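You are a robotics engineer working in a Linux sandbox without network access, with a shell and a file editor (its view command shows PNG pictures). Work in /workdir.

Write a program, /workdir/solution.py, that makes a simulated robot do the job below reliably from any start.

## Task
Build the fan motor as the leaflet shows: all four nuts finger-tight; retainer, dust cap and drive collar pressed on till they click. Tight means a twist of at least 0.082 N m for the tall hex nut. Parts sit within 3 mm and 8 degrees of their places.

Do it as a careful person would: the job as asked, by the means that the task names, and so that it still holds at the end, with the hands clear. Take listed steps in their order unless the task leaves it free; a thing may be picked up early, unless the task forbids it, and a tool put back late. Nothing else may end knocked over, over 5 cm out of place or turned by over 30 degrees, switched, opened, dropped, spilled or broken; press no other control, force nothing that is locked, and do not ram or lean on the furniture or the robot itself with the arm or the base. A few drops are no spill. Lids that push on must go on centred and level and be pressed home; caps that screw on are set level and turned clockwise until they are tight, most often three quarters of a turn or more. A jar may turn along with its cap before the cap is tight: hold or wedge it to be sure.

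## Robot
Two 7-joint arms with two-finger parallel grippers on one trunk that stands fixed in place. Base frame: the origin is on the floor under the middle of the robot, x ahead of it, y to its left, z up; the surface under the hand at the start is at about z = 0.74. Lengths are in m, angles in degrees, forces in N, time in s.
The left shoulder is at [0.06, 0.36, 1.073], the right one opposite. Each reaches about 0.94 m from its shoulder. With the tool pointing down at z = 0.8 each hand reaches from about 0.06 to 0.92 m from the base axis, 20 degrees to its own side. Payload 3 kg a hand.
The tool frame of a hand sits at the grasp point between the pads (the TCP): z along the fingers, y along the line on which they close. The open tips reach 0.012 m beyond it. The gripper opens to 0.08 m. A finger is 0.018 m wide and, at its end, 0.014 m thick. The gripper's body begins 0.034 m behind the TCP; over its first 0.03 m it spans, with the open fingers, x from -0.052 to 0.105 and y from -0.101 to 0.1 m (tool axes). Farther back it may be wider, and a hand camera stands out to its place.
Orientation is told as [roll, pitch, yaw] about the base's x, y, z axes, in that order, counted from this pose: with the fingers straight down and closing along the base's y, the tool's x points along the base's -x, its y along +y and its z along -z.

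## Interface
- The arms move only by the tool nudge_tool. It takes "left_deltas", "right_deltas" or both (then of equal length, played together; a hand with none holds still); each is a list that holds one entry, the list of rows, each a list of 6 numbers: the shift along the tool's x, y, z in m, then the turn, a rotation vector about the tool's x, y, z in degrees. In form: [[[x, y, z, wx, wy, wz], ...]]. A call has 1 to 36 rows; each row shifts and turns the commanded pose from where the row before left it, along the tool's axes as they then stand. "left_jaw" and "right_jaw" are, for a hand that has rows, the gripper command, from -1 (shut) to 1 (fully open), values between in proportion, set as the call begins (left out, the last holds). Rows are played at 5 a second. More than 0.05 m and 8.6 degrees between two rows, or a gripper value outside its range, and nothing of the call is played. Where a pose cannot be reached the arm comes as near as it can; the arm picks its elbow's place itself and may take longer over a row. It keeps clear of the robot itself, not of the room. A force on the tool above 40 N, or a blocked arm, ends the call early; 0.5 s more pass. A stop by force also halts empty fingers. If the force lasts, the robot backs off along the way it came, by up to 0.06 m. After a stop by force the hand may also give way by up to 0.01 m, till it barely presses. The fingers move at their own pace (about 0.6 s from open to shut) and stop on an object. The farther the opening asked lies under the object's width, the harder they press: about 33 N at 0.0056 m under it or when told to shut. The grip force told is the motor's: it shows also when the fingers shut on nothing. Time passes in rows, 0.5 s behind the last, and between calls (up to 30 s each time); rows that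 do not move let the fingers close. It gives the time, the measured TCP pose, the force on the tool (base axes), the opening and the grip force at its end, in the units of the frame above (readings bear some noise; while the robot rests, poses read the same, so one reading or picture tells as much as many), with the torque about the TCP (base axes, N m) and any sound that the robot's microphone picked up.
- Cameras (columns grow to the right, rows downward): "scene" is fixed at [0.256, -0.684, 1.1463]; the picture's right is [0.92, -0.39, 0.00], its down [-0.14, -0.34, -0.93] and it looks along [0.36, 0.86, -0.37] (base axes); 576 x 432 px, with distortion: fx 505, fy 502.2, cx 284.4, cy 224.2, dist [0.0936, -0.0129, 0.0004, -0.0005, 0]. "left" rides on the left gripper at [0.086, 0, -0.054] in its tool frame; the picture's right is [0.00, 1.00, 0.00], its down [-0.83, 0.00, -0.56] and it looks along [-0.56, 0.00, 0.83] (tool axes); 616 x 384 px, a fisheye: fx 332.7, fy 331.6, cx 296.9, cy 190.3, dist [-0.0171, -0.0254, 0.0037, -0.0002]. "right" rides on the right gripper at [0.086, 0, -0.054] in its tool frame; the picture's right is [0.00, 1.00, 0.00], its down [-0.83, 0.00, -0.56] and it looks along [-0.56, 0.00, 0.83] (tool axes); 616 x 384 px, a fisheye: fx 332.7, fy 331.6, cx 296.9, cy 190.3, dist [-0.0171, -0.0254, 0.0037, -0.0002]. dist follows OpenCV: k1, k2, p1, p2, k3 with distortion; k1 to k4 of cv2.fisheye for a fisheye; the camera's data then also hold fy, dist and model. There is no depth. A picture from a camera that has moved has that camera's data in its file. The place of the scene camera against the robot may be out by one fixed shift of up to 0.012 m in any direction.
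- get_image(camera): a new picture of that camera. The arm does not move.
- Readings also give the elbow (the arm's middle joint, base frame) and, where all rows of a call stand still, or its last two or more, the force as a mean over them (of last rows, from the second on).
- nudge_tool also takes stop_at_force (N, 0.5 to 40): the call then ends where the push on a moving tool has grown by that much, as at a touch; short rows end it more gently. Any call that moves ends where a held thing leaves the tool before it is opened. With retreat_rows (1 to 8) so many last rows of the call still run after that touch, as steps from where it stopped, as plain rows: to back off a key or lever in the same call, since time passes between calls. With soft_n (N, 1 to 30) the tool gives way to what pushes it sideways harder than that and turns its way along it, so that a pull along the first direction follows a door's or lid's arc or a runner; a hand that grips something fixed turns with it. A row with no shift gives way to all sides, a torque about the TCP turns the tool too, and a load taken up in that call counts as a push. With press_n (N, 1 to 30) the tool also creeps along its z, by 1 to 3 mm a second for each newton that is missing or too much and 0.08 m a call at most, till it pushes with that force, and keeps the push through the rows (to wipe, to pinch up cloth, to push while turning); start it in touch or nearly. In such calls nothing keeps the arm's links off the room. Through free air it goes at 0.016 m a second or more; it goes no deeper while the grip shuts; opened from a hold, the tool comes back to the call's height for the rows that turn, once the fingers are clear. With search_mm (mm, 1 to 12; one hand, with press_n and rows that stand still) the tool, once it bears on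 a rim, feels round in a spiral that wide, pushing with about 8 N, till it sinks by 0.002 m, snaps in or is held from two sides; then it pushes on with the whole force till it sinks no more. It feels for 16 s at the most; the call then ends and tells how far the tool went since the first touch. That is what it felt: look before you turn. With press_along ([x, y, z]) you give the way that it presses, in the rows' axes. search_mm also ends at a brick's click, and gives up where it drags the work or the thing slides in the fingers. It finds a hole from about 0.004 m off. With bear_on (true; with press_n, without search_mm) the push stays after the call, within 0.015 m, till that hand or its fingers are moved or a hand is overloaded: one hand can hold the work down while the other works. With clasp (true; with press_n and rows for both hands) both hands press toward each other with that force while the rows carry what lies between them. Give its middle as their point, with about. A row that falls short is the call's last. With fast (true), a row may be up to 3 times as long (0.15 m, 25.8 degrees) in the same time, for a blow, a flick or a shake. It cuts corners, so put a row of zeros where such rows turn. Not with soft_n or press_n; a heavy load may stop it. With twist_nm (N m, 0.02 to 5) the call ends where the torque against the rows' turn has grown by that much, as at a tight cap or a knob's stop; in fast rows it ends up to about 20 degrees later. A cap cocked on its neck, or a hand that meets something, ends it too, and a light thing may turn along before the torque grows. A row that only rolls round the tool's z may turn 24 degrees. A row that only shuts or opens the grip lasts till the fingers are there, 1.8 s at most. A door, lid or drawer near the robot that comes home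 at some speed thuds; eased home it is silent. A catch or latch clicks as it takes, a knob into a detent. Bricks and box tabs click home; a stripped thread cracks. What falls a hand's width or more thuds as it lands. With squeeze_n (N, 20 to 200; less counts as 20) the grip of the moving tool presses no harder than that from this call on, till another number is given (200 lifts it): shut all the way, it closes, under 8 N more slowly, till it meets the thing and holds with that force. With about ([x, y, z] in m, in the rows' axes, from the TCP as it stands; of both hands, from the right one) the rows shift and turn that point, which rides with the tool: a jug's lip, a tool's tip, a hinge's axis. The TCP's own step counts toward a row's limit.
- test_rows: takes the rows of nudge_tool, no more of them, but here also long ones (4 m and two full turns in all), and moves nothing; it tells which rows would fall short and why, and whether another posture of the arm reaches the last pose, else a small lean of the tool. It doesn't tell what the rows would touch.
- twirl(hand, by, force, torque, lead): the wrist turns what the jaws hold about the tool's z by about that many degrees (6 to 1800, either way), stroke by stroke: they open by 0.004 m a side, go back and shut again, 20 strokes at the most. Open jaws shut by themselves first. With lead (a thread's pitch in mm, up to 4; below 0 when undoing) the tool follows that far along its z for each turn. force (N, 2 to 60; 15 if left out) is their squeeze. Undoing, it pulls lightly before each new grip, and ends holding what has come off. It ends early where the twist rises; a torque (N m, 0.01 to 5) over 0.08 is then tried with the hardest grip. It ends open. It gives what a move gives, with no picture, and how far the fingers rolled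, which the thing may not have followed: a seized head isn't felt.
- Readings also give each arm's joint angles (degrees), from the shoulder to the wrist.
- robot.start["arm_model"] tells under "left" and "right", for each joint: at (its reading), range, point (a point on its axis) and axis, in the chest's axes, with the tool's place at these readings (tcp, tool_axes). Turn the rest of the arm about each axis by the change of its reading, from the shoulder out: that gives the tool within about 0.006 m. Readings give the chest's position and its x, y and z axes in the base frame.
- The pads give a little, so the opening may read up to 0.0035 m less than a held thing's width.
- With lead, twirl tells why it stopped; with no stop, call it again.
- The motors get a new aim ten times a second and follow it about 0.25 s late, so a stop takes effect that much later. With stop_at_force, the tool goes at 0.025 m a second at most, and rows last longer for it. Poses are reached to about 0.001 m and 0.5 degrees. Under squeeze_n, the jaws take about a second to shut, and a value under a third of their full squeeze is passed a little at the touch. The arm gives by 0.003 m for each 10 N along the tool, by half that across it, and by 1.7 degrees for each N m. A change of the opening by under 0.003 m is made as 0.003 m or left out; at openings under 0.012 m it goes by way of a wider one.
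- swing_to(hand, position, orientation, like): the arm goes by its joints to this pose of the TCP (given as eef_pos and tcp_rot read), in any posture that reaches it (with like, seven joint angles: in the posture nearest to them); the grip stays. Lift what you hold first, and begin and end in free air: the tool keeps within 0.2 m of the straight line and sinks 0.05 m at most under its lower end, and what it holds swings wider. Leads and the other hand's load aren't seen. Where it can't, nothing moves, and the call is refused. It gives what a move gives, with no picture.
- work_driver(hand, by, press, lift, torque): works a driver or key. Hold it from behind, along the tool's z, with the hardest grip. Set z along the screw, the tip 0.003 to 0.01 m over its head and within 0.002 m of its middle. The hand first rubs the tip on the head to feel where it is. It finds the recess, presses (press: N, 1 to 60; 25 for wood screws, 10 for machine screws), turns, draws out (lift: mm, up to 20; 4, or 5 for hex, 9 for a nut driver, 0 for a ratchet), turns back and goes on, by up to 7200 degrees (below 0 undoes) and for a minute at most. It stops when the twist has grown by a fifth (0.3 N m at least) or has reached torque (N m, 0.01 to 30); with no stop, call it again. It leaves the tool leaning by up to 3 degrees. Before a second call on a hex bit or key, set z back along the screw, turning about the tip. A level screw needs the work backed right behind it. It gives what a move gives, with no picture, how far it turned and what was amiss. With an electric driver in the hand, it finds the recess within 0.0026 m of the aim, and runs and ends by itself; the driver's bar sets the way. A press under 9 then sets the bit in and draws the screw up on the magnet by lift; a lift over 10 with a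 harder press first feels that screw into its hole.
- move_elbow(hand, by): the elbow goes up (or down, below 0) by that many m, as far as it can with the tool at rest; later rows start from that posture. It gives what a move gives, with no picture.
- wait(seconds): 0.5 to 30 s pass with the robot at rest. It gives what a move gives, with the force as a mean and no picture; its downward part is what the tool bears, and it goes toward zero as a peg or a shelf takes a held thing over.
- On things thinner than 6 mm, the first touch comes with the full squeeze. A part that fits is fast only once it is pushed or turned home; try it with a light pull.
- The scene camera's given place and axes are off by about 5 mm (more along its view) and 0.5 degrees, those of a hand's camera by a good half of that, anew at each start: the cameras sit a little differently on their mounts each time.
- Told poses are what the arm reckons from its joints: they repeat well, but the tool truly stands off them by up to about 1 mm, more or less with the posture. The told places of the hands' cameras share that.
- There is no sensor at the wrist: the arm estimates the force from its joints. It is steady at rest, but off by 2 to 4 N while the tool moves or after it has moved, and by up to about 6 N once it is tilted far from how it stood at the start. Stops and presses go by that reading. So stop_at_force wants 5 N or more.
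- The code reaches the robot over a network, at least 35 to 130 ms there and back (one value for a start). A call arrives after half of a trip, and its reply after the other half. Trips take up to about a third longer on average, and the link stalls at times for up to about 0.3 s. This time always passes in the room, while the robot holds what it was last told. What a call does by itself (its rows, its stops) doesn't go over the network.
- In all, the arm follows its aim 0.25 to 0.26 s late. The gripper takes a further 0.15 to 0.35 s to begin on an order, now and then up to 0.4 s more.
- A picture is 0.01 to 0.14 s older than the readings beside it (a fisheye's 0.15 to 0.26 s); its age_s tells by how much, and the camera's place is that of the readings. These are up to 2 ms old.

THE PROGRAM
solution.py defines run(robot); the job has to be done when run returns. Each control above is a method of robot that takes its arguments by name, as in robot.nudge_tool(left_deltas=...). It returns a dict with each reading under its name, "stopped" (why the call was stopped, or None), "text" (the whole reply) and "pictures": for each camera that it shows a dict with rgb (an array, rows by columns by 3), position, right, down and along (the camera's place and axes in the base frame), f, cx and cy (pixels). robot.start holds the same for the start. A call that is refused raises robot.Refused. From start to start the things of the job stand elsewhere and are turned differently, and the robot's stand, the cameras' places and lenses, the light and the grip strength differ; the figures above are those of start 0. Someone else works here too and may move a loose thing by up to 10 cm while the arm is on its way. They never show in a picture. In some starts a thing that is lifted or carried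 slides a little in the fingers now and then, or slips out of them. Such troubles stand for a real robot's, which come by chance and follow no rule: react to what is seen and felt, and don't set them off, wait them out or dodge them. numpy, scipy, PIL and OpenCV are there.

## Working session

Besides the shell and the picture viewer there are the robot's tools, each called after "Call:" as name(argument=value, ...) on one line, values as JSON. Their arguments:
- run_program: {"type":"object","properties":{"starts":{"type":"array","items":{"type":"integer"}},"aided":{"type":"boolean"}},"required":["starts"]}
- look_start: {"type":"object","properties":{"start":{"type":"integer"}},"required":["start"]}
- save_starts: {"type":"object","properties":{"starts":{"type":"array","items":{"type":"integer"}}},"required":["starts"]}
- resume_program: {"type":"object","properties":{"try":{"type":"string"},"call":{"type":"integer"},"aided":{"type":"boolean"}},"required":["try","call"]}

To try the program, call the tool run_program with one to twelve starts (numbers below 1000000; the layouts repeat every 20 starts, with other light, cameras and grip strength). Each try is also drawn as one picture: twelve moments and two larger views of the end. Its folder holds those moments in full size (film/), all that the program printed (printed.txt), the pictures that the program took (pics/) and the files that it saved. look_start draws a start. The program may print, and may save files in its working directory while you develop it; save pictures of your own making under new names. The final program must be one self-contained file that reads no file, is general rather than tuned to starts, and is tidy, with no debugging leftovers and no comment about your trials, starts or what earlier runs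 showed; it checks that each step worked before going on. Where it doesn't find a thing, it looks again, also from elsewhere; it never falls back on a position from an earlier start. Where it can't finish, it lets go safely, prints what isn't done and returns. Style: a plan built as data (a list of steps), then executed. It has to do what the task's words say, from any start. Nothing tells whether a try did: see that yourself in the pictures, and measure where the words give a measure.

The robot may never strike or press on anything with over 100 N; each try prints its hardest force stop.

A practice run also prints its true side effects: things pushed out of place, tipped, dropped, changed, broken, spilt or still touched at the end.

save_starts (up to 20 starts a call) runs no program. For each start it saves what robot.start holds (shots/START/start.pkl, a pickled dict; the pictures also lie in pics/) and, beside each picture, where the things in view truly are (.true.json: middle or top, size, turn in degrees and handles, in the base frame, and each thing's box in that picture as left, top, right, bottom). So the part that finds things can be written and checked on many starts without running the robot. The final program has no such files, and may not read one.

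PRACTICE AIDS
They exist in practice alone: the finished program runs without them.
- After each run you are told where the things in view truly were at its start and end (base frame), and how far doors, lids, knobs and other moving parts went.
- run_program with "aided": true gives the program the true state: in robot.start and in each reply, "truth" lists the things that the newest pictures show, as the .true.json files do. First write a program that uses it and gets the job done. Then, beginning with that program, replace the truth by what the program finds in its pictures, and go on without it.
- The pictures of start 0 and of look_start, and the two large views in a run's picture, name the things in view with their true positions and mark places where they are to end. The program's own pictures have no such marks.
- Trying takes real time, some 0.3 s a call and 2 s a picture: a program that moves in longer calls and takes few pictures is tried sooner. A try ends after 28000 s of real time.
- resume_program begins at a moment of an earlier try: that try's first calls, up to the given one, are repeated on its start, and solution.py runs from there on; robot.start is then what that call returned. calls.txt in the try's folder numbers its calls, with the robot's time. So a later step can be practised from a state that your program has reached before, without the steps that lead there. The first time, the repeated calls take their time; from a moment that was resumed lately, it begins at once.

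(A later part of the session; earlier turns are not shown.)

```bash
cd /workdir; cat src/a_geometry.py src/b_shapes.py src/c_vision.py
```

```text
from collections import Counter
from dataclasses import dataclass
from functools import cached_property, lru_cache
from itertools import islice, product

import cv2
import numpy as np
from scipy.spatial.transform import Rotation

# ---------------------------------------------------------------- geometry (mm, degrees)

UP = np.array([0.0, 0.0, 1.0])
FINGERS_DOWN = np.diag([-1.0, 1.0, -1.0])


def vec(x=0.0, y=0.0, z=0.0):
    return np.array([x, y, z], float)


def unit(v):
    return v / (np.linalg.norm(v, axis=-1, keepdims=True) + 1e-12)


def turn(x=0.0, y=0.0, z=0.0):
    """The matrix of a rotation vector."""
    return Rotation.from_rotvec([x, y, z], degrees=True).as_matrix()


def rotvec(R):
    return Rotation.from_matrix(R).as_rotvec(degrees=True)


def wrap(angle, period=360.0):
    return (angle + period / 2) % period - period / 2


def heading(v):
    return np.degrees(np.arctan2(v[1], v[0]))


def tool(yaw, lean=0.0):
    """Tool axes with the fingers down; a positive lean lifts the camera's side."""
    return turn(z=yaw) @ turn(y=lean) @ FINGERS_DOWN


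class Pose:
    def __init__(self, p=(0, 0, 0), R=None):
        self.p = np.array(p, float)
        self.R = np.eye(3) if R is None else np.array(R, float)

    def __mul__(self, other):
        return Pose(self.out(other.p), self.R @ other.R)

    def inverse(self):
        return Pose(-self.R.T @ self.p, self.R.T)

    def out(self, points):
        return np.asarray(points, float) @ self.R.T + self.p

    def into(self, points):
        return (np.asarray(points, float) - self.p) @ self.R

    def moved(self, shift):
        return Pose(self.p + shift, self.R)

    @property
    def yaw(self):
        return heading(self.R[:, 1]) - 90

    @property
    def tilt(self):
        return np.degrees(np.arccos(np.clip(self.R[2, 2], -1, 1)))


def circle(radius, count, x=0.0, y=0.0):
    a = np.arange(count) * 2 * np.pi / count
    return np.c_[x + radius * np.cos(a), y + radius * np.sin(a)]


class Prism:
    """A convex outline with round holes, drawn out from z0 to z1.

    `show` names the edges that a camera can rely on: t(op), b(ottom), s(ides), h(oles).
    """

    def __init__(self, outline, z0, z1, holes=(), show="tbsh"):
        self.outline, self.z0, self.z1, self.holes, self.show = np.array(outline, float), z0, z1, holes, show
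        along = np.roll(self.outline, -1, 0) - self.outline
        self.normals = unit(np.c_[along[:, 1], -along[:, 0]])
        self.limits = (self.normals * self.outline).sum(1)
        loops = [(self.outline, z) for key, z in (("t", z1), ("b", z0)) if key in show]
        loops += [(circle(r, 24, x, y), z1) for x, y, r in holes if "h" in show]
        self.rim = [self._sample(*loop) for loop in loops]
        self.corners = np.vstack([np.c_[self.outline, np.full(len(self.outline), z)] for z in (z0, z1)])

    def moved(self, x, y, z, show):
        holes = [(a + x, b + y, r) for a, b, r in self.holes]
        return Prism(self.outline + (x, y), self.z0 + z, self.z1 + z, holes, self.show if show else "")

    @staticmethod
    def _sample(outline, z):
        """Points along a loop, each with its direction."""
        points, directions = [], []
        for before, a, b in zip(np.roll(outline, 1, 0), outline, np.roll(outline, -1, 0)):
            length = np.linalg.norm(b - a)
            if length < 4:
                points.append(a)
                directions.append(b - before)
            else:
                count = int(max(5, length / 3))
                points += [a + (b - a) * (k + 1) / (count + 1) for k in range(count)]
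                directions += [b - a] * count
        return np.c_[points, np.full(len(points), z), unit(np.array(directions)), np.zeros(len(points))]

    def edges(self, eye):
        """Rows of point and direction on the edges, as they lie for a camera at eye."""
        rows = list(self.rim)
        if "s" in self.show:
            middle, spokes = self.outline.mean(0) - eye[:2], self.outline - eye[:2]
            bearing = np.arctan2(middle[0] * spokes[:, 1] - middle[1] * spokes[:, 0], spokes @ middle)
            heights = np.linspace(self.z0, self.z1, int(np.clip((self.z1 - self.z0) / 1.5, 2, 16)) + 2)[1:-1]
            for corner in self.outline if len(self.outline) == 6 else self.outline[[bearing.argmin(), bearing.argmax()]]:
                rows.append(np.array([[*corner, z, 0, 0, 1] for z in heights]))
        return rows

    def blocks(self, points, eye, skin=0.15):
        """Which of the lines from points to eye run through the solid."""
        ray = eye - points
        ray[np.abs(ray) < 1e-9] = 1e-9
        a, b = (self.z0 + skin - points[:, 2]) / ray[:, 2], (self.z1 - skin - points[:, 2]) / ray[:, 2]
        rate = ray[:, :2] @ self.normals.T
        cross = (self.limits - skin - points[:, :2] @ self.normals.T) / np.where(rate == 0, 1e-9, rate)
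        enter = np.maximum(np.maximum(np.minimum(a, b), 0), np.where(rate < 0, cross, -1).max(1))
        leave = np.minimum(np.minimum(np.maximum(a, b), 1), np.where(rate >= 0, cross, 2).min(1))
        hit = leave > enter
        for x, y, r in self.holes:
            ends = [np.hypot(*(points[:, :2] + ray[:, :2] * t[:, None] - (x, y)).T) for t in (enter, leave)]
            hit &= np.maximum(*ends) > r + skin
        return hit


def tube(radius, z0, z1, bore=0.0, at=(0.0, 0.0), show="tbsh"):
    return Prism(circle(radius, 40, *at), z0, z1, [(*at, bore)] if bore else (), show)


def slab(half_x, half_y, corner, z0, z1, holes=(), show="tbsh"):
    arc = np.linspace(0, np.pi / 2, 5)
    outline = [(sx * (half_x - corner) + corner * np.cos(a + k * np.pi / 2),
                sy * (half_y - corner) + corner * np.sin(a + k * np.pi / 2))
               for k, (sx, sy) in enumerate(((1, 1), (-1, 1), (-1, -1), (1, -1))) for a in arc]
    return Prism(outline, z0, z1, holes, show)


def box(x0, x1, y0, y1, z0, z1, show=""):
    (x0, x1), (y0, y1) = sorted((x0, x1)), sorted((y0, y1))
    return Prism([(x1, y1), (x0, y1), (x0, y0), (x1, y0)], z0, z1, show=show)


class Body:
    """Prisms at a pose."""

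    def __init__(self, prisms, pose):
        self.prisms, self.pose = prisms, pose

    @property
    def corners(self):
        return self.pose.out(np.vstack([prism.corners for prism in self.prisms]))

    def hides(self, points, eye, skin=0.15):
        points, eye = self.pose.into(points), self.pose.into(eye)
        hidden = np.zeros(len(points), bool)
        for prism in self.prisms:
            hidden |= prism.blocks(points, eye, skin)
        return hidden

    def edges(self, eye):
        """The points and directions of the edges that the body doesn't hide itself."""
        rows = np.vstack([row for prism in self.prisms for row in prism.edges(self.pose.into(eye))])
        points = self.pose.out(rows[:, :3])
        seen = ~self.hides(points, eye)
        return points[seen], rows[seen, 3:] @ self.pose.R.T
# ---------------------------------------------------------------- the parts of the motor, and the hand

STUD_PITCH, STUD_TOP, SHAFT_LENGTH = 23.2, 75.6, 106.1
STUDS = [(x * STUD_PITCH, y * STUD_PITCH) for x, y in ((1, 1), (-1, -1), (1, -1), (-1, 1))]
TIP = 12.0  # how far the fingertips reach beyond the TCP


@dataclass
class Kind:
    prisms: list        # its shape, with z up from its foot
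    colour: tuple       # as View.colours tells it
    count: int
    width: float        # between the fingers
    middle: float       # the height of the middle of its bulk
    tips: float         # the height of the fingertips when it is held for fitting
    period: float = 0   # the turn after which it looks the same; 0 if it is round


def seat(floor):
    """The ring that holds a bush and its felt ring, on a plate whose top is at floor."""
    return [tube(14.9, floor, floor + 6.4, 12.3, show="b"), tube(12.3, floor, floor + 3.4, 7.3, show="")]


METAL, BLACK = (0.31, 0.15, 0.35), (0.29, 0.13, -0.8)
KINDS = {
    "base": Kind([slab(29.2, 58.3, 6.4, 0, 4.7, [(0, 47.1, 3.05), (0, -47.1, 3.05)], "th"), *seat(4.7),
                  *[tube(5.8, 4.7, 23.2, at=at, show="ts") for at in STUDS],
                  *[tube(2.5, 23.2, STUD_TOP, at=at, show="") for at in STUDS]], METAL, 1, 58.4, 3, 1, 180),
    "stator": Kind([slab(29.15, 29.15, 6.2, 8.3, 25.8, [(*at, 2.7) for at in STUDS]),
                    tube(26, 25.8, 33.5, 17.5, show=""), tube(26, 0, 8.3, 17.5, show="")], BLACK, 1, 58.3, 25, 14, 90),
    "bell": Kind([slab(29.2, 29.2, 6.2, 0, 4.9, [(*at, 2.75) for at in STUDS], "tbh"), *seat(4.9)], METAL, 1, 58.4, 3, 0.5, 90),
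    "rotor": Kind([tube(16.3, 20.5, 35.7), tube(4.0, 0, 20.5, show="s"), tube(3.95, 35.7, SHAFT_LENGTH, show="ts")],
                  METAL, 1, 8, 28, 85),
    "retainer": Kind([tube(14.85, 0.3, 9.6, 5.05)], METAL, 1, 29.7, 5, 4),
    "cap": Kind([tube(14.85, 0.5, 9.6, 4.7)], (-0.25, 0.7, -0.1), 1, 29.7, 5, 4),
    "felt ring": Kind([tube(11.6, 0.5, 8.6, 7.4)], (0.33, 0.04, 0.55), 2, 23.2, 4.5, 3),
    "washer": Kind([tube(9.4, 0.3, 3.4, 4.4)], (1.02, 0.02, -0.15), 1, 18.8, 2, -1),
    "collar": Kind([tube(9.95, 0.4, 9.1, 4.2)], (0.86, -0.5, 0.05), 1, 19.9, 5, 3),
    "bush": Kind([tube(7.0, 0.4, 13.5, 4.1)], (0.56, -0.38, -0.1), 2, 14, 7, 8.3),
    "spacer": Kind([tube(7.0, 0.4, 13.1, 4.4)], (0.31, 0.11, 0.5), 1, 14, 6.7, 5),
    "sleeve": Kind([tube(5.9, 0.4, 18.4, 2.75)], BLACK, 4, 11.8, 9.4, 9),
    "nut": Kind([Prism(circle(7.05, 6), 0, 12.0, [(0, 0, 2.55)])], METAL, 4, 12.2, 6, 5, 60),
}


class Part(Body):
    def __init__(self, name, pose):
        super().__init__(KINDS[name].prisms, pose)
        self.name, self.kind = name, KINDS[name]

    @property
    def middle(self):
        return self.pose.out([0, 0, self.kind.middle])

    @property
    def radius(self):
        return float(np.linalg.norm(self.prisms[0].outline, axis=1).max())

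    def resting(self, spot, floor):
        """Its pose, turned as it is, with its middle over this spot and its lowest point on this floor."""
        return self.pose.moved([*(spot[:2] - self.middle[:2]), floor - min(self.corners[:, 2].min(), self.pose.p[2])])


def finger_shapes(opening):
    """The two fingers in tool axes."""
    gap = opening / 2
    return [shape for side in (-1, 1) for shape in (box(-9, 9, side * gap, side * (gap + 14.5), -10, TIP),
                                                    box(-10.5, 10.5, side * (gap + 4), side * (gap + 27), -36, -10))]
# ---------------------------------------------------------------- pictures, and fitting shapes to them

MAT_COLOUR = (-0.4, -0.25, 4.7)


def disc(radius):
    return cv2.getStructuringElement(cv2.MORPH_ELLIPSE, (2 * int(radius) + 1,) * 2)


class View:
    """A picture of a hand camera, placed by the hand's pose and the camera's mount."""

    def __init__(self, picture, hand):
        self.rgb, self.hand, self.tcp = picture["rgb"], hand, hand.pose
        self.focal = np.array([picture["f"], picture["fy"]], float)
        self.centre = np.array([picture["cx"], picture["cy"]], float)
        self.dist = np.array(picture["dist"], float)
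        self.fingers = Body(finger_shapes(hand.opening), self.tcp)
        self.tones = cv2.GaussianBlur(np.sqrt(self.rgb.astype(np.float32) + 8), (0, 0), 0.7)

    @property
    def camera(self):
        return self.tcp * self.hand.mount

    @cached_property
    def colours(self):
        """Redness, blueness and lightness of each pixel, as logarithms and counted from the mat's."""
        red, green, blue = np.moveaxis(2 * np.log(self.tones), -1, 0)
        colours = np.dstack([red - green, blue - green, (red + green + blue) / 3])
        mat = (colours[..., 0] < -0.2) & (colours[..., 1] < -0.05)
        return colours - (np.median(colours[mat], axis=0) if mat.mean() > 0.02 else np.float32(MAT_COLOUR))

    def project(self, points):
        local = self.camera.into(points)
        radius = np.hypot(local[..., 0], local[..., 1]) + 1e-9
        angle = np.minimum(np.arctan2(radius, local[..., 2]), 1.4)
        bent = angle * np.polyval([*self.dist[::-1], 1], angle ** 2)
        return local[..., :2] * (bent / radius)[..., None] * self.focal + self.centre

    def rays(self, pixels):
        flat = (np.asarray(pixels, float) - self.centre) / self.focal
        bent = np.linalg.norm(flat, axis=-1, keepdims=True) + 1e-9
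        angle = bent
        for _ in range(8):
            angle = np.minimum(bent / np.polyval([*self.dist[::-1], 1], angle ** 2), 1.4)
        return np.concatenate([flat / bent * np.sin(angle), np.cos(angle)], -1) @ self.camera.R.T

    def on_level(self, pixels, z):
        rays, eye = self.rays(pixels), self.camera.p
        return eye + rays * (z - eye[2]) / np.minimum(rays[..., 2:], -0.05)

    def holds(self, pixels, border=4):
        size = np.array(self.rgb.shape[1::-1])
        inside = ((pixels > border) & (pixels < size - 1 - border)).all(-1)
        return inside & (np.linalg.norm((pixels - self.centre) / self.focal, axis=-1) < 0.93)

    def shows(self, point):
        return self.holds(self.project(point), 25) and not self.fingers.hides(point[None], self.camera.p, -6)[0]

    def cover(self, bodies, margin=0):
        """An image that is 1 where these bodies show."""
        image = np.zeros(self.rgb.shape[:2], np.float32)
        for body in bodies:
            for prism in body.prisms:
                cv2.fillConvexPoly(image, cv2.convexHull(np.int32(np.round(self.project(body.pose.out(prism.corners))))), 1)
        return cv2.dilate(image, disc(margin))

    def outline(self, body, others=()):
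        """The body's edge points in sight: in space, in the picture, and their normals there."""
        eye = self.camera.p
        points, directions = body.edges(eye)
        pixels = self.project(points)
        seen = self.holds(pixels)
        for other in (self.fingers, *others):
            seen &= ~other.hides(points, eye, skin=-0.4)
        along = unit(self.project(points + 0.1 * directions) - pixels)
        return points[seen], pixels[seen], np.c_[-along[:, 1], along[:, 0]][seen]

    def steps(self, pixels, normals):
        """How sharply the colour changes across the normals at these pixels."""
        along = np.stack([-normals[..., 1], normals[..., 0]], -1)
        change = sum(sample(self.tones, pixels + k * along + normals / 2)
                     - sample(self.tones, pixels + k * along - normals / 2) for k in (-1, 0, 1))
        return np.linalg.norm(change, axis=-1) / 3

    def nearest_edges(self, pixels, normals, reach):
        """How far along each normal the likeliest edge lies, and how clear it is (0 to 1)."""
        offsets = np.arange(-reach, reach + 0.01, 0.25)
        steps = self.steps(pixels[:, None] + offsets[:, None] * normals[:, None], normals[:, None])
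        left, middle, right = steps[:, :-2], steps[:, 1:-1], steps[:, 2:]
        peaks = middle * ((middle >= left) & (middle >= right))
        best = np.arange(len(pixels)), (peaks * np.exp(-(offsets[1:-1] / reach) ** 2)).argmax(1)
        fine = (left - right)[best] / np.minimum(2 * (left - 2 * middle + right)[best], -1e-6)
        return offsets[1:-1][best[1]] + 0.25 * np.clip(fine, -1, 1), np.clip((peaks[best] - 0.1) / 0.4, 0, 1)


def sample(image, pixels):
    grid = pixels.reshape(len(pixels), -1, 2).astype(np.float32)
    values = cv2.remap(image, grid[..., 0], grid[..., 1], cv2.INTER_LINEAR, borderMode=cv2.BORDER_REPLICATE)
    return values.reshape(pixels.shape[:-1] + image.shape[2:])


def sweep(views, body, shifts, others=()):
    """Move the body by the one of these shifts that lays its edges best on the pictures' edges."""
    total, count = np.zeros(len(shifts)), 1
    for view in views:
        points, _, normals = view.outline(body, others)
        if len(points):
            every = len(points) // 120 + 1
            points, normals = points[::every], normals[::every]
            pixels = view.project(shifts[:, None] + points)
            steps = view.steps(pixels, normals[None])
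            total += (steps / (steps + 0.4)).sum(1)
            count += len(points)
    body.pose = body.pose.moved(shifts[total.argmax()])
    return total.max() / count


def grid(reach, step, first=(1, 0, 0), second=(0, 1, 0)):
    ticks = np.arange(-round(reach / step), round(reach / step) + 1) * step
    return np.array([a * np.array(first) + b * np.array(second) for a in ticks for b in ticks], float)


def fit(views, body, sigma, others=(), reaches=(4, 3, 2, 1.5), axes=np.eye(3), guess=None, mount=None):
    """Bring the body's edges onto the pictures' edges; give the share of them that is met.

    sigma tells how far the pose may stray from guess: three shifts, then three turns, in `axes`.
    With mount (six such figures), the mount of the views' camera is fitted too.
    """
    guess, hand, share = guess or body.pose, views[0].hand, 0.0
    stiffness = 0.6 / np.r_[sigma, mount if mount else []]
    for reach in reaches:
        slopes, misses, clear = [], [], []
        for view in views:
            points, pixels, normals = view.outline(body, others)
            if not len(points):
                continue
            miss, weight = view.nearest_edges(pixels, normals, reach + 0.25)
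            pull = np.stack([((view.project(points + 0.01 * e) - pixels) * normals).sum(1) / 0.01 for e in np.eye(3)], 1)
            columns = [pull @ axes, np.radians(np.cross(points - body.pose.p, pull)) @ axes]
            if mount:
                columns += [-pull @ view.tcp.R, -np.radians(np.cross(points - view.camera.p, pull)) @ view.tcp.R]
            slopes.append(np.hstack(columns))
            misses.append(miss)
            clear.append(weight)
        if not slopes:
            return 0.0
        slopes, misses, clear = np.vstack(slopes), np.concatenate(misses), np.concatenate(clear)
        strayed = np.r_[(body.pose.p - guess.p) @ axes, rotvec(body.pose.R @ guess.R.T) @ axes]
        if mount:
            strayed = np.r_[strayed, hand.mount.p - hand.told_mount.p, rotvec(hand.mount.R @ hand.told_mount.R.T)]
        step = np.zeros(len(strayed))
        for _ in range(8):
            weighted = slopes.T * (clear / (1 + ((misses - slopes @ step) / (reach / 3)) ** 2))
            step = np.linalg.solve(weighted @ slopes + np.diag(stiffness ** 2), weighted @ misses - stiffness ** 2 * strayed)
        body.pose = Pose(body.pose.p + axes @ step[:3], turn(*axes @ step[3:6]) @ body.pose.R)
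        if mount:
            hand.mount = Pose(hand.mount.p + step[6:9], turn(*step[9:]) @ hand.mount.R)
        share = float(np.mean(np.minimum(2 * clear, 1) * (np.abs(misses - slopes @ step) < 0.8)))
    return share
```

```bash
cd /workdir; cat src/d_hand.py src/e_bench.py
```

```text
# ---------------------------------------------------------------- one arm with its gripper and camera

class Trouble(Exception):
    """The job can't go on."""


class Hand:
    MAX_ROWS = 36
    STILL = [[0.0] * 6]

    def __init__(self, robot, name):
        self.robot, self.name, self.reply = robot, name, robot.start
        self.side = 1 if name == "left" else -1
        self.shoulder = 1000 * np.array(robot.start["chest position"]) + vec(60, 360 * self.side)
        self.home = Pose(self.shoulder + vec(340, 110 * self.side, -70), tool(0))
        self.aim = self.pose
        self.load, self.width = None, 0.0  # the part that it holds, with its pose in tool axes, and its width
        self.steady = self.clicked = False  # whether the load has kept its place, and whether a click was heard
        picture = robot.start["pictures"][name]
        axes = Rotation.from_matrix(np.c_[picture["right"], picture["down"], picture["along"]]).as_matrix()
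        self.told_mount = self.pose.inverse() * Pose(1000 * np.array(picture["position"]), axes)
        self.mount = self.told_mount

    def read(self, what):
        return np.array(self.reply[f"{self.name}_{what}"], float)

    @property
    def pose(self):
        R = Rotation.from_euler("xyz", self.read("tcp_rot"), degrees=True).as_matrix()
        return Pose(1000 * self.read("eef_pos"), R @ FINGERS_DOWN)

    @property
    def opening(self):
        return 1000 * float(self.read("opening"))

    @property
    def force(self):
        return self.read("contact_force")

    @property
    def carried(self):
        """The load, where it is now."""
        return Part(self.load.name, self.pose * self.load.pose)

    def easiest_yaw(self, point):
        """The yaw at which the wrist is in the middle of its range."""
        return heading(point - self.shoulder) - 45 * self.side

    def angles(self, pose):
        """The yaw, counted the way the wrist can turn, and the lean."""
        easiest = self.easiest_yaw(pose.p)
        return easiest + wrap(pose.yaw - easiest), np.degrees(np.arctan2(pose.R[2, 0], -pose.R[2, 2]))

    def stretch(self, pose):
        return np.linalg.norm(pose.out([0, 0, -210]) - self.shoulder)

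    def may_reach(self, pose, stretch=795, twist=158):
        return self.stretch(pose) < stretch and abs(self.angles(pose)[0] - self.easiest_yaw(pose.p)) < twist

    def between(self, start, goal, share):
        yaw, lean = (1 - share) * np.array(self.angles(start)) + share * np.array(self.angles(goal))
        return Pose(start.p + share * (goal.p - start.p), tool(yaw, lean))

    def reaches(self, pose):
        """Whether the arm can come to this pose from where it is."""
        above = pose.moved(vec(z=60))
        path = [self.aim, *(self.between(self.aim, above, share) for share in np.linspace(0, 1, 9)[1:]), pose]
        rows = [row for start, goal in zip(path, path[1:]) for row in self.rows(start, goal, 1000, 90)]
        return "every row is in reach" in self.robot.test_rows(**{f"{self.name}_deltas": [rows]})["text"]

    @staticmethod
    def rows(start, goal, pace, swing=8):
        """Even steps from start to goal, as nudge_tool takes them."""
        shift, spin = goal.p - start.p, rotvec(start.R.T @ goal.R)
        count = int(max(1, np.ceil(np.linalg.norm(shift) / pace), np.ceil(np.linalg.norm(spin) / swing)))
        return [[*map(float, shift @ start.R @ turn(*spin * k / count) / count / 1000), *map(float, spin / count)]
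                for k in range(count)]

    def play(self, rows, opening=None, **options):
        """Play rows till they end or something stops them; tell whether they ended."""
        if opening is not None:
            options[f"{self.name}_jaw"] = float(np.clip(opening / 40 - 1, -1, 1))
        for first in range(0, len(rows), self.MAX_ROWS):
            self.reply = self.robot.nudge_tool(**{f"{self.name}_deltas": [rows[first:first + self.MAX_ROWS]]}, **options)
            self.clicked |= "snap" in str(self.reply.get("heard"))
            if self.reply["stopped"]:
                return False
        return True

    def go(self, *goals, pace=35.0, rest=0, **options):
        """Pass through the goals at pace mm a row, then stand still for `rest` rows."""
        rows = [row for start, goal in zip((self.aim, *goals), goals) for row in self.rows(start, goal, pace)]
        ended = self.play(rows + self.STILL * rest, **options)
        self.aim = goals[-1] if goals else self.aim
        if not ended or "out of reach" in self.reply["text"]:
            self.take_stock()
        return ended

    def take_stock(self):
        """Count the next move from where the tool is, rather than from where it was sent."""
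        strayed = np.linalg.norm(rotvec(self.pose.R @ self.aim.R.T)) > 0.7
        self.aim = Pose(self.pose.p, self.pose.R if strayed else self.aim.R)

    def shift(self, offset, **options):
        return self.go(self.aim.moved(offset), **options)

    def settle(self, goal, tolerance=0.25, tries=3):
        """Come to a goal close by exactly. The joints stick, so each correction starts with a little hop."""
        aim = goal
        for _ in range(tries):
            self.go(aim.moved(vec(z=2.5)), aim, rest=2)
            miss, twist = (goal.p - self.pose.p) * (1, 1, 0), wrap(goal.yaw - self.pose.yaw)
            if np.linalg.norm(miss) < tolerance and abs(twist) < 1.2 * tolerance:
                break
            aim = Pose(self.aim.p + 0.8 * miss, turn(z=0.8 * twist) @ self.aim.R)

    def jaws(self, opening):
        self.go(rest=5, opening=opening)

    def look(self):
        return View(self.robot.get_image(camera=self.name)["pictures"][self.name], self)
# ---------------------------------------------------------------- the bench: what lies where

MAP_CORNER, MAP_SIZE = np.array([150.0, -700.0]), (950, 1500)  # maps have cells of 1 mm
MAT_THICKNESS, PEG_HEIGHT = 8.0, 7.5
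WOOD = np.float32([0.48, -0.15])
SIZE_GROUPS = [["base"], ["stator", "bell"], ["rotor"], ["retainer", "cap"], ["felt ring", "washer", "collar"],
               ["bush", "spacer", "sleeve", "nut"]]


def cells(points):
    return tuple(np.clip(np.round(points[..., k] - MAP_CORNER[k]).astype(int), 0, MAP_SIZE[k] - 1) for k in (0, 1))


def stamp(chart, points, value, margin=0):
    """Raise the chart to value wherever the outline of these points covers it."""
    hull = cv2.convexHull(np.int32(cells(points)[::-1]).T.copy())
    x, y, width, height = cv2.boundingRect(hull)
    left, top = max(x - margin, 0), max(y - margin, 0)
    window = chart[top:y + height + margin, left:x + width + margin]
    cover = cv2.dilate(cv2.fillConvexPoly(np.zeros(window.shape, np.uint8), hull - (left, top), 1), disc(margin)) > 0
    window[cover] = np.maximum(window[cover], value)


def largest(mask, radius):
    """The largest patch of a mask, without what is too thin for this radius."""
    mask = cv2.morphologyEx(mask.astype(np.uint8), cv2.MORPH_OPEN, disc(radius))
    count, labels, stats, _ = cv2.connectedComponentsWithStats(mask)
    return labels == (1 + stats[1:, cv2.CC_STAT_AREA].argmax() if count > 1 else -1)


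def plan_view(views, images, z):
    """The views' images laid on level z as one map, the steepest view counting most; NaN where none sees it."""
    x, y = np.indices(MAP_SIZE)[:, ::5, ::5] + 2.0
    points = np.dstack([x + MAP_CORNER[0], y + MAP_CORNER[1], np.full(x.shape, z)])
    total, weights = 0.0, 0.0
    for view, image in zip(views, images):
        pixels = view.project(points)
        clear = view.holds(pixels, 8) & (pixels[..., 1] < view.centre[1] + 0.25 * view.focal[1])
        weight = np.float32(clear * np.maximum(unit(view.camera.p - points)[..., 2], 0) ** 12)
        pixels, weight = (cv2.resize(chart, MAP_SIZE[::-1]) for chart in (np.float32(pixels), weight))
        total, weights = total + weight[..., None] * np.atleast_3d(sample(image, pixels)), weights + weight[..., None]
    return total / np.where(weights > 0, weights, np.nan)


def find_mat(views, z):
    """The middle of the mat's top with its long side along y, and its half sizes; None if it isn't in sight."""
    colours = plan_view(views, [view.colours for view in views], z)
    green = np.argwhere(largest((np.hypot(colours[..., 0], colours[..., 1]) < 0.2) & (colours[..., 2] > -0.9), 6))
    if len(green) < 50000:
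        return None
    R = turn(z=wrap(cv2.minAreaRect(np.float32(green))[2], 90))
    limits = []
    for along in np.int32(np.round((green + MAP_CORNER) @ R[:2, :2])).T:
        counts = np.bincount(along - along.min())
        limits.append(along.min() + np.flatnonzero(counts > np.median(counts) / 2)[[0, -1]])
    return Pose(R @ [*np.mean(limits, 1), z], R), np.ptp(limits, 1) / 2 + 0.5


def colour_match(views, part):
    """How well (0 to 1) the pictures show the part's colour where it should be."""
    shares = []
    for view in views:
        inside = view.cover([Body(part.prisms[:1], part.pose)]) > 0
        off = np.linalg.norm((view.colours[inside] - part.kind.colour) / (0.15, 0.15, 0.65), axis=1)
        shares.append(np.sum(off < 1) / (len(off) + 1))
    return min(1.0, np.mean(shares) / 0.12)


def fit_loose(views, part, others=()):
    """Fit a part that rests on the bench; give a score from 0 to 1."""
    squarely = min(part.pose.tilt, abs(part.pose.tilt - 90)) < 3
    slack = (4, 4, 0.5, 0.05, 0.05, 8) if squarely else (4, 4, 2, 4, 4, 8)
    return fit(views, part, slack, others, reaches=(5, 4, 3, 2, 1.5)) * colour_match(views, part)


class Bench:
    """The mat, the loose parts, and a map of how high everything else stands."""

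    def __init__(self, mat, half):
        self.mat, self.half, self.parts = mat, half, []
        self.fixed = np.zeros(MAP_SIZE, np.float32)
        self.stale = True  # whether something is no longer where it was seen

    def remove(self, part):
        """Forget a part that was taken; a peg that it stood on stays."""
        self.parts.remove(part)
        if part.pose.tilt < 4 and part.pose.p[2] > self.mat.p[2] + PEG_HEIGHT / 2:
            stamp(self.fixed, part.pose.p[None], part.pose.p[2] + 12, 10)

    def inset(self, points):
        """How far inside the mat's edge these points lie."""
        return (self.half - np.abs(self.mat.into(points)[..., :2])).min(-1)

    def outward(self, point):
        """The heading from the mat toward its nearest edge."""
        local = self.mat.into(point)[:2]
        axis = (self.half - np.abs(local)).argmin()
        return heading(self.mat.R[:, axis] * np.sign(local[axis]))

    def oddness(self, views, lift):
        """Maps of how little each cell, at this lift above the mat, looks like mat or wood, and of the table."""
        colours = plan_view(views, [view.colours for view in views], self.mat.p[2] + lift)
        inset = self.inset(np.dstack([*(np.indices(MAP_SIZE) + MAP_CORNER[:, None, None]), np.zeros(MAP_SIZE)]))
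        chroma, light, edge = colours[..., :2], np.nan_to_num(colours[..., 2]), 5 + lift
        woody = np.clip(chroma @ WOOD / (WOOD @ WOOD), np.where(inset < -edge, 0.9, -0.15), np.where(inset > edge, 0.15, 1.1))
        odd = np.nan_to_num(np.linalg.norm(chroma - woody[..., None] * WOOD, axis=-1) / 0.16, nan=1)
        dark = cv2.morphologyEx(light, cv2.MORPH_BLACKHAT, np.ones((21, 21), np.uint8)) / 0.5 - 0.4
        odd = np.clip(np.maximum(odd, dark), 0, 1).astype(np.float32)
        top = np.argwhere(largest(odd < 0.5, 5))
        near, (right, left) = np.percentile(top[:, 0], 0.05), np.percentile(top[:, 1], [0.05, 99.95])
        table = np.zeros(MAP_SIZE, bool)
        table[int(near):, int(right):int(left) + 1] = True
        return odd * table, inset

    @staticmethod
    def spots(odd, name):
        """The likeliest places on the map for a part of this name."""
        prism = KINDS[name].prisms[0]
        radius, bore = prism.limits.max(), max([r for x, y, r in prism.holes if x == y == 0], default=0)
        distance = np.hypot(*(np.indices((2 * int(radius) + 13,) * 2) - int(radius) - 6))
        inner, outer = (distance >= bore) & (distance < radius), (distance > radius + 1) & (distance < radius + 6)
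        response, places = cv2.filter2D(odd, -1, np.float32(inner / inner.sum() - 0.8 * outer / outer.sum())), []
        while len(places) < 25 and response.max() > 0.25:
            i, j = np.unravel_index(response.argmax(), MAP_SIZE)
            cv2.circle(response, (int(j), int(i)), int(1.3 * radius + 2), 0, -1)
            places.append(MAP_CORNER + (i, j))
        return places

    def stances(self, name, spot, upright):
        """The poses in which a part might rest with its middle over this spot."""
        kind, point = KINDS[name], vec(*spot)
        inset, radius = self.inset(point), Part(name, Pose()).radius
        floors = [0.0] * bool(inset > -5) + [-MAT_THICKNESS] * bool(inset < 5)
        if upright:
            floors += [PEG_HEIGHT] * (name in ("washer", "bell"))
            turns = [turn(z=yaw) for yaw in np.arange(0, kind.period or 1, 10 if radius < 20 else 4)]
        elif radius < 8 or name == "rotor":
            tilt, ways = (97, range(0, 360, 8)) if name == "rotor" else (90, self.outward(point) + np.arange(-90, 90, 15))
            turns = [turn(z=way) @ turn(y=tilt) @ turn(z=30) for way in ways]
        else:
            way, floors = self.outward(point), [-MAT_THICKNESS] * bool(abs(inset) < radius)
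            turns = [turn(z=way) @ turn(y=tilt) @ turn(z=yaw) for yaw in np.arange(0, kind.period or 1, 10)
                     for tilt in np.degrees(np.arcsin(np.minimum(MAT_THICKNESS / radius / np.array([1.8, 1.4, 1.1]), 0.8)))]
        return [Part(name, Pose(R=R)).resting(spot, self.mat.p[2] + floor) for R in turns for floor in floors]

    def try_part(self, views, name, spot, upright, eyes):
        """The part that fits the pictures best at this spot, and its score."""
        point = vec(*spot, self.mat.p[2] + KINDS[name].middle)
        views = sorted((view for view in views if view.shows(point)), key=lambda view: np.linalg.norm(view.camera.p - point))[:eyes]
        parts = [Part(name, pose) for pose in self.stances(name, spot, upright)]
        if not views or not parts or colour_match(views, parts[len(parts) // 2]) < 0.1:
            return 0.0, None
        shifts = grid(6 + parts[0].radius / 10, 1)
        scores = [sweep(views[:2], part, shifts) for part in parts]
        return max(((fit_loose(views, parts[k]), parts[k]) for k in np.argsort(scores)[-3:]), key=lambda found: found[0])

    def survey(self, views, wanted, known=(), eyes=3):
        """Find the wanted parts (a count for each name); whatever else stands out is an obstacle."""
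        (low, inset), (high, _) = self.oddness(views, 6), self.oddness(views, 30)
        wanted, taken, self.parts, self.stale = dict(wanted), np.zeros(MAP_SIZE, np.float32), [], False
        for body in known:
            stamp(taken, body.corners, 1, 4)
        for group in SIZE_GROUPS:
            found = []
            for upright, enough in ((True, 0.72), (False, 0.45)):
                for name in (name for name in group if wanted.get(name)):
                    chart = (high if upright and KINDS[name].middle > 20 else low) * (1 - taken) * (inset > -170)
                    found += [self.try_part(views, name, spot, upright, eyes) for spot in self.spots(chart, name)]
                for score, part in sorted(found, key=lambda pair: -pair[0]):
                    if score > enough and wanted[part.name] and not taken[cells(part.middle)]:
                        wanted[part.name] -= 1
                        self.parts.append(part)
                        part.score = score  #DBG
                        for prism in part.prisms:
                            stamp(taken, part.pose.out(prism.corners), 1, 4 if part.radius < 15 else 8)
        explained = plan_view(views, [view.cover([*known, *self.parts], 3) for view in views], self.mat.p[2] + 6)[..., 0] > 0.1
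        rest = cv2.dilate(cv2.morphologyEx(np.uint8((low > 0.55) & ~explained), cv2.MORPH_OPEN, disc(1)), disc(2))
        _, labels, stats, _ = cv2.connectedComponentsWithStats(rest)
        limit = np.where(stats[:, cv2.CC_STAT_AREA] < 4000, 26, 280)[labels]
        slopes = np.minimum(8 + 2.2 * cv2.distanceTransform(rest, cv2.DIST_L2, 5), limit)
        self.fixed = np.float32(self.mat.p[2] - MAT_THICKNESS * (inset < -1) + rest * slopes)
```

```bash
cd /workdir; cat src/f_room.py src/g_motor.py
```

```text
# ---------------------------------------------------------------- room for the hand, and ways to hold a part

def skin_points(x0, x1, y0, y1, z0, z1, step=5):
    """Points all over the faces of a box."""
    ticks = [np.linspace(a, b, int(abs(b - a) / step) + 2) for a, b in ((x0, x1), (y0, y1), (z0, z1))]
    points = np.stack(np.meshgrid(*ticks), -1).reshape(-1, 3)
    return points[((points == points.min(0)) | (points == points.max(0))).any(1)]


PALM = np.vstack([skin_points(*limits) for limits in (
    (-21, 21, -102, 102, -55, -34, 8), (-27, 27, -102, 102, -112, -55, 8), (-56, -20, -17, 17, -86, -45, 8),
    (78, 112, -15, 15, -92, -49, 8), (25, 85, -7, 7, -100, -70, 8), (-46, 46, -46, 46, -260, -115, 12))])


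@lru_cache
def finger_points(opening):
    return np.vstack([skin_points(*np.c_[shape.corners.min(0), shape.corners.max(0)].ravel(), 4)
                      for shape in finger_shapes(opening)])


class Room:
    """How high the bench is built up everywhere, with the margins that fingers, palm and travel need."""

    def __init__(self, fixed, bodies):
        self.heights = fixed.copy()
        for body in bodies:
            for prism in body.prisms:
                corners = body.pose.out(prism.corners)
                stamp(self.heights, corners, corners[:, 2].max(), 3 if np.ptp(body.corners[:, 2]) > 100 else 0)
        self.for_fingers = cv2.dilate(self.heights, disc(2)) + 0.8
        self.for_palm = cv2.dilate(self.heights, disc(7)) + 5

    def gap(self, pose, opening):
        """How far the hand could sink from this pose."""
        clouds = (pose.out(finger_points(round(opening))), self.for_fingers), (pose.out(PALM), self.for_palm)
        return min((points[:, 2] - chart[cells(points)]).min() for points, chart in clouds)

    def travel_height(self, path, opening, load):
        """The height of the TCP at which hand and load pass well over everything along the path."""
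        chart = cv2.dilate(self.heights, np.ones((41, 41), np.uint8)) + 16
        cloud = np.vstack([PALM, finger_points(round(opening)), *([load.corners] if load else [])])
        clouds = [(pose.p[2], pose.out(cloud)) for pose in path]
        return max(z + (chart[cells(points)] - points[:, 2]).max() for z, points in clouds)


@dataclass
class Grasp:
    pose: Pose
    width: float
    opening: float
    proper: bool  # whether the part is then held as it has to be for fitting
    cost: float


def upright_leans(load):
    """The leans of the tool at which the part held can be let go on the mat and will stand, the safest first."""
    axis = load.pose.R[:, 2]
    exact, spare = np.degrees(np.arctan2(axis[0], -axis[2])), 0 if load.name == "rotor" else 18 if load.radius < 6.5 else 27
    leans = []
    for lean in exact - np.sign(exact) * np.arange(0, min(spare, abs(exact)) + 1, 3):
        up = tool(0, lean)[2]
        floor, drop = (load.corners @ up).min(), 0.5 if load.name == "rotor" else 2.5
        if (PALM @ up).min() > floor + 6 and (finger_points(0) @ up).min() > floor + 1 - drop:
            leans.append(lean)
    return leans


def grasps(part, room, proper, usable):
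    """The ways to take a part that leave room for the hand: the proper ones, or else any that will move it."""
    kind, tilt = part.kind, part.pose.tilt
    if proper and tilt > 4:
        return
    if kind.period == 90 or proper and kind.period:
        yaws = part.pose.yaw + np.arange(0, 360, kind.period)
    else:
        yaws = np.arange(0, 360, 10) if tilt <= 4 else heading(part.pose.R[:, 2]) + np.array([0, 180])
    holds = [(kind.tips + 4 if tilt < 60 else kind.middle, kind.width)]
    if part.name == "rotor" and tilt >= 60:
        holds = [(kind.middle, 2 * part.radius), (70, kind.width), (90, kind.width)]
    leans, slides = ([0], [0]) if proper else (range(-30, 55, 5), (0, -3, 3, -6, 6))
    for (height, width), yaw, lean in product(holds, yaws, leans):
        R, prism = tool(yaw, lean), next(prism for prism in part.prisms[::-1] if abs(2 * prism.limits.min() - width) < 1)
        middle = Pose(part.pose.out([0, 0, height]) - R @ (0, 0, 8), R)
        if not usable(middle) or room.gap(middle, width) < -16:
            continue
        for slide, play in product(slides, (14, 7)):
            opening, start = min(80.0, width + play + 2 * (part.name == "nut")), middle.moved(slide * tool(yaw)[:, 0])
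            lift = max(0, -room.gap(start, opening))
            pose = start.moved(vec(z=lift))
            load = Part(part.name, pose.inverse() * part.pose)
            axis = load.pose.out(np.outer(np.arange(prism.z0, prism.z1, 0.25), UP))
            depths = axis[(np.abs(axis[:, 0]) < 8.5) & (axis[:, 2] < TIP - 0.5) & (axis[:, 2] > -10), 2]
            if len(depths) < 10 or depths.min() > TIP - 2.5 or proper and lift > 0.3:
                continue
            cost = (14 - play) / 2 + max(0, 4 - room.gap(pose.moved(vec(z=12)), opening + 6) / 3)
            if not proper:
                choices = len(upright_leans(load))
                cost += abs(lean) / 6 + abs(slide) / 2 + 2 * max(0, depths.min() - 7) + max(0, 6 - len(depths) / 4)
                cost += -0.7 * choices if choices else 60
                cost += abs(wrap(yaw - part.pose.yaw, kind.period)) / 5 if kind.period and tilt <= 4 else 0
            yield Grasp(pose, width, opening, proper, cost)
            if tilt <= 4:
                break
# ---------------------------------------------------------------- the leaflet, and the motor as far as it is built

@dataclass
class Step:
    """One part to put on. Heights are those of the part's foot above the foot of the base."""
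    name: str
    seat: float           # where it ends
    gates: tuple = ()     # where it enters a hole or goes over a stud
    at: tuple = (0, 0)
    on_shaft: bool = False
    drop: float = 0.0     # where it is let go to slide home, if the hand can't follow it all the way
    finish: str = ""      # "click" or "screw"


PLAN = [
    Step("bush", 4.8, (9.0,)),
    Step("felt ring", 8.6, (18.7,), drop=10.3),
    Step("retainer", 11.2, (18.7,), finish="click"),
    Step("stator", 15.5, (STUD_TOP - 8.3,)),
    Step("rotor", 5.0, (28.5, 21.3, 18.6)),
    Step("washer", 40.5, on_shaft=True, drop=69),
    Step("spacer", 44.3, on_shaft=True, drop=63),
    *[Step("sleeve", 41.6, (STUD_TOP,), at, drop=59) for at in STUDS],
    Step("bell", 60.7, (STUD_TOP,), on_shaft=True, drop=67),
    *[Step("nut", 65.5, (STUD_TOP,), at, finish="screw") for at in STUDS],
    Step("bush", 65.7, (69.5,), on_shaft=True),
    Step("felt ring", 69.4, (79.5,), on_shaft=True, drop=71.3),
    Step("cap", 72.2, on_shaft=True, finish="click"),
    Step("collar", 83.6, on_shaft=True, finish="click"),
]
SHAFT_TOP = 5.0 + SHAFT_LENGTH


class Motor:
    def __init__(self, pose):
        self.pose, self.floor, self.built = pose, pose.p[2], []

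    def has(self, name):
        return any(step.name == name for step in self.built)

    def part(self, step):
        return Part(step.name, self.pose * Pose([*step.at, step.seat]))

    @property
    def body(self):
        prisms = list(KINDS["base"].prisms)
        for step in self.built:
            prisms += [prism.moved(*step.at, step.seat, show=step.name in ("stator", "bell")) for prism in KINDS[step.name].prisms]
        return Body(prisms, self.pose)

    @property
    def top(self):
        return SHAFT_TOP if self.has("rotor") else STUD_TOP

    def locate(self, view, others=()):
        """The base is loose, so find it afresh in this view; tell whether it was there."""
        for reach in (0, 12):
            body = self.body
            sweep([view], body, grid(reach, 1), others)
            guess = Pose([*body.pose.p[:2], self.floor], turn(z=body.pose.yaw))
            share = fit([view], body, (5, 5, 0.2, 0.05, 0.05, 2), others, reaches=(6, 4, 3, 2, 1.5), guess=guess)
            log('motor', round(share, 2), body.pose.p, round(body.pose.yaw, 2))  #DBG
            if share > 0.45:
                self.pose = Pose(body.pose.p, turn(z=wrap(body.pose.yaw)))
                return True
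        return False

    def find_shaft(self, view, others=()):
        """Where the top of the shaft is, in the motor's axes: it leans until the bell holds it. None if it isn't seen."""
        end = Body([tube(3.95, -14, 0, show="ts")], self.pose * Pose([0, 0, SHAFT_TOP]))
        sweep([view], end, grid(3 if self.has("bell") else 9, 0.4), others)
        x, y, _ = self.pose.into(end.pose.p)
        end.pose = self.pose * Pose([x, y, SHAFT_TOP], turn(*np.degrees([-y, x]) / SHAFT_LENGTH))
        share = fit([view], end, (1, 1, 0.15, 0.5, 0.5, 0.01), others)
        log('shaft', round(share, 2), self.pose.into(end.pose.p)); show('shaft', view, [end], others, 50)  #DBG
        return self.pose.into(end.pose.p) if share > 0.35 else None

    def find_part(self, view, step, yaw=0.0):
        """The step's part on the motor, at whatever height it has come to rest; None if it isn't there."""
        part, others = self.part(step), [self.body]
        if step.name == "rotor":
            return None if self.find_shaft(view) is None else part
        part.pose = Pose(part.pose.p, turn(z=yaw) @ part.pose.R)
        for highest in (1.5, max(step.drop, *step.gates, step.seat + 3) - step.seat):
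            trial = Part(step.name, part.pose)
            sweep([view], trial, np.outer(np.arange(-1, highest, 0.25), UP), others)
            share = fit([view], trial, (0.3, 0.3, 3, 0.5, 0.5, 10 if step.name == "nut" else 0.5), others)
            log('find', step.name, round(share, 2), self.pose.into(trial.pose.p), round(trial.pose.yaw, 1)); show('find', view, [trial], others)  #DBG
            if share > 0.5:
                return trial
        return None
```

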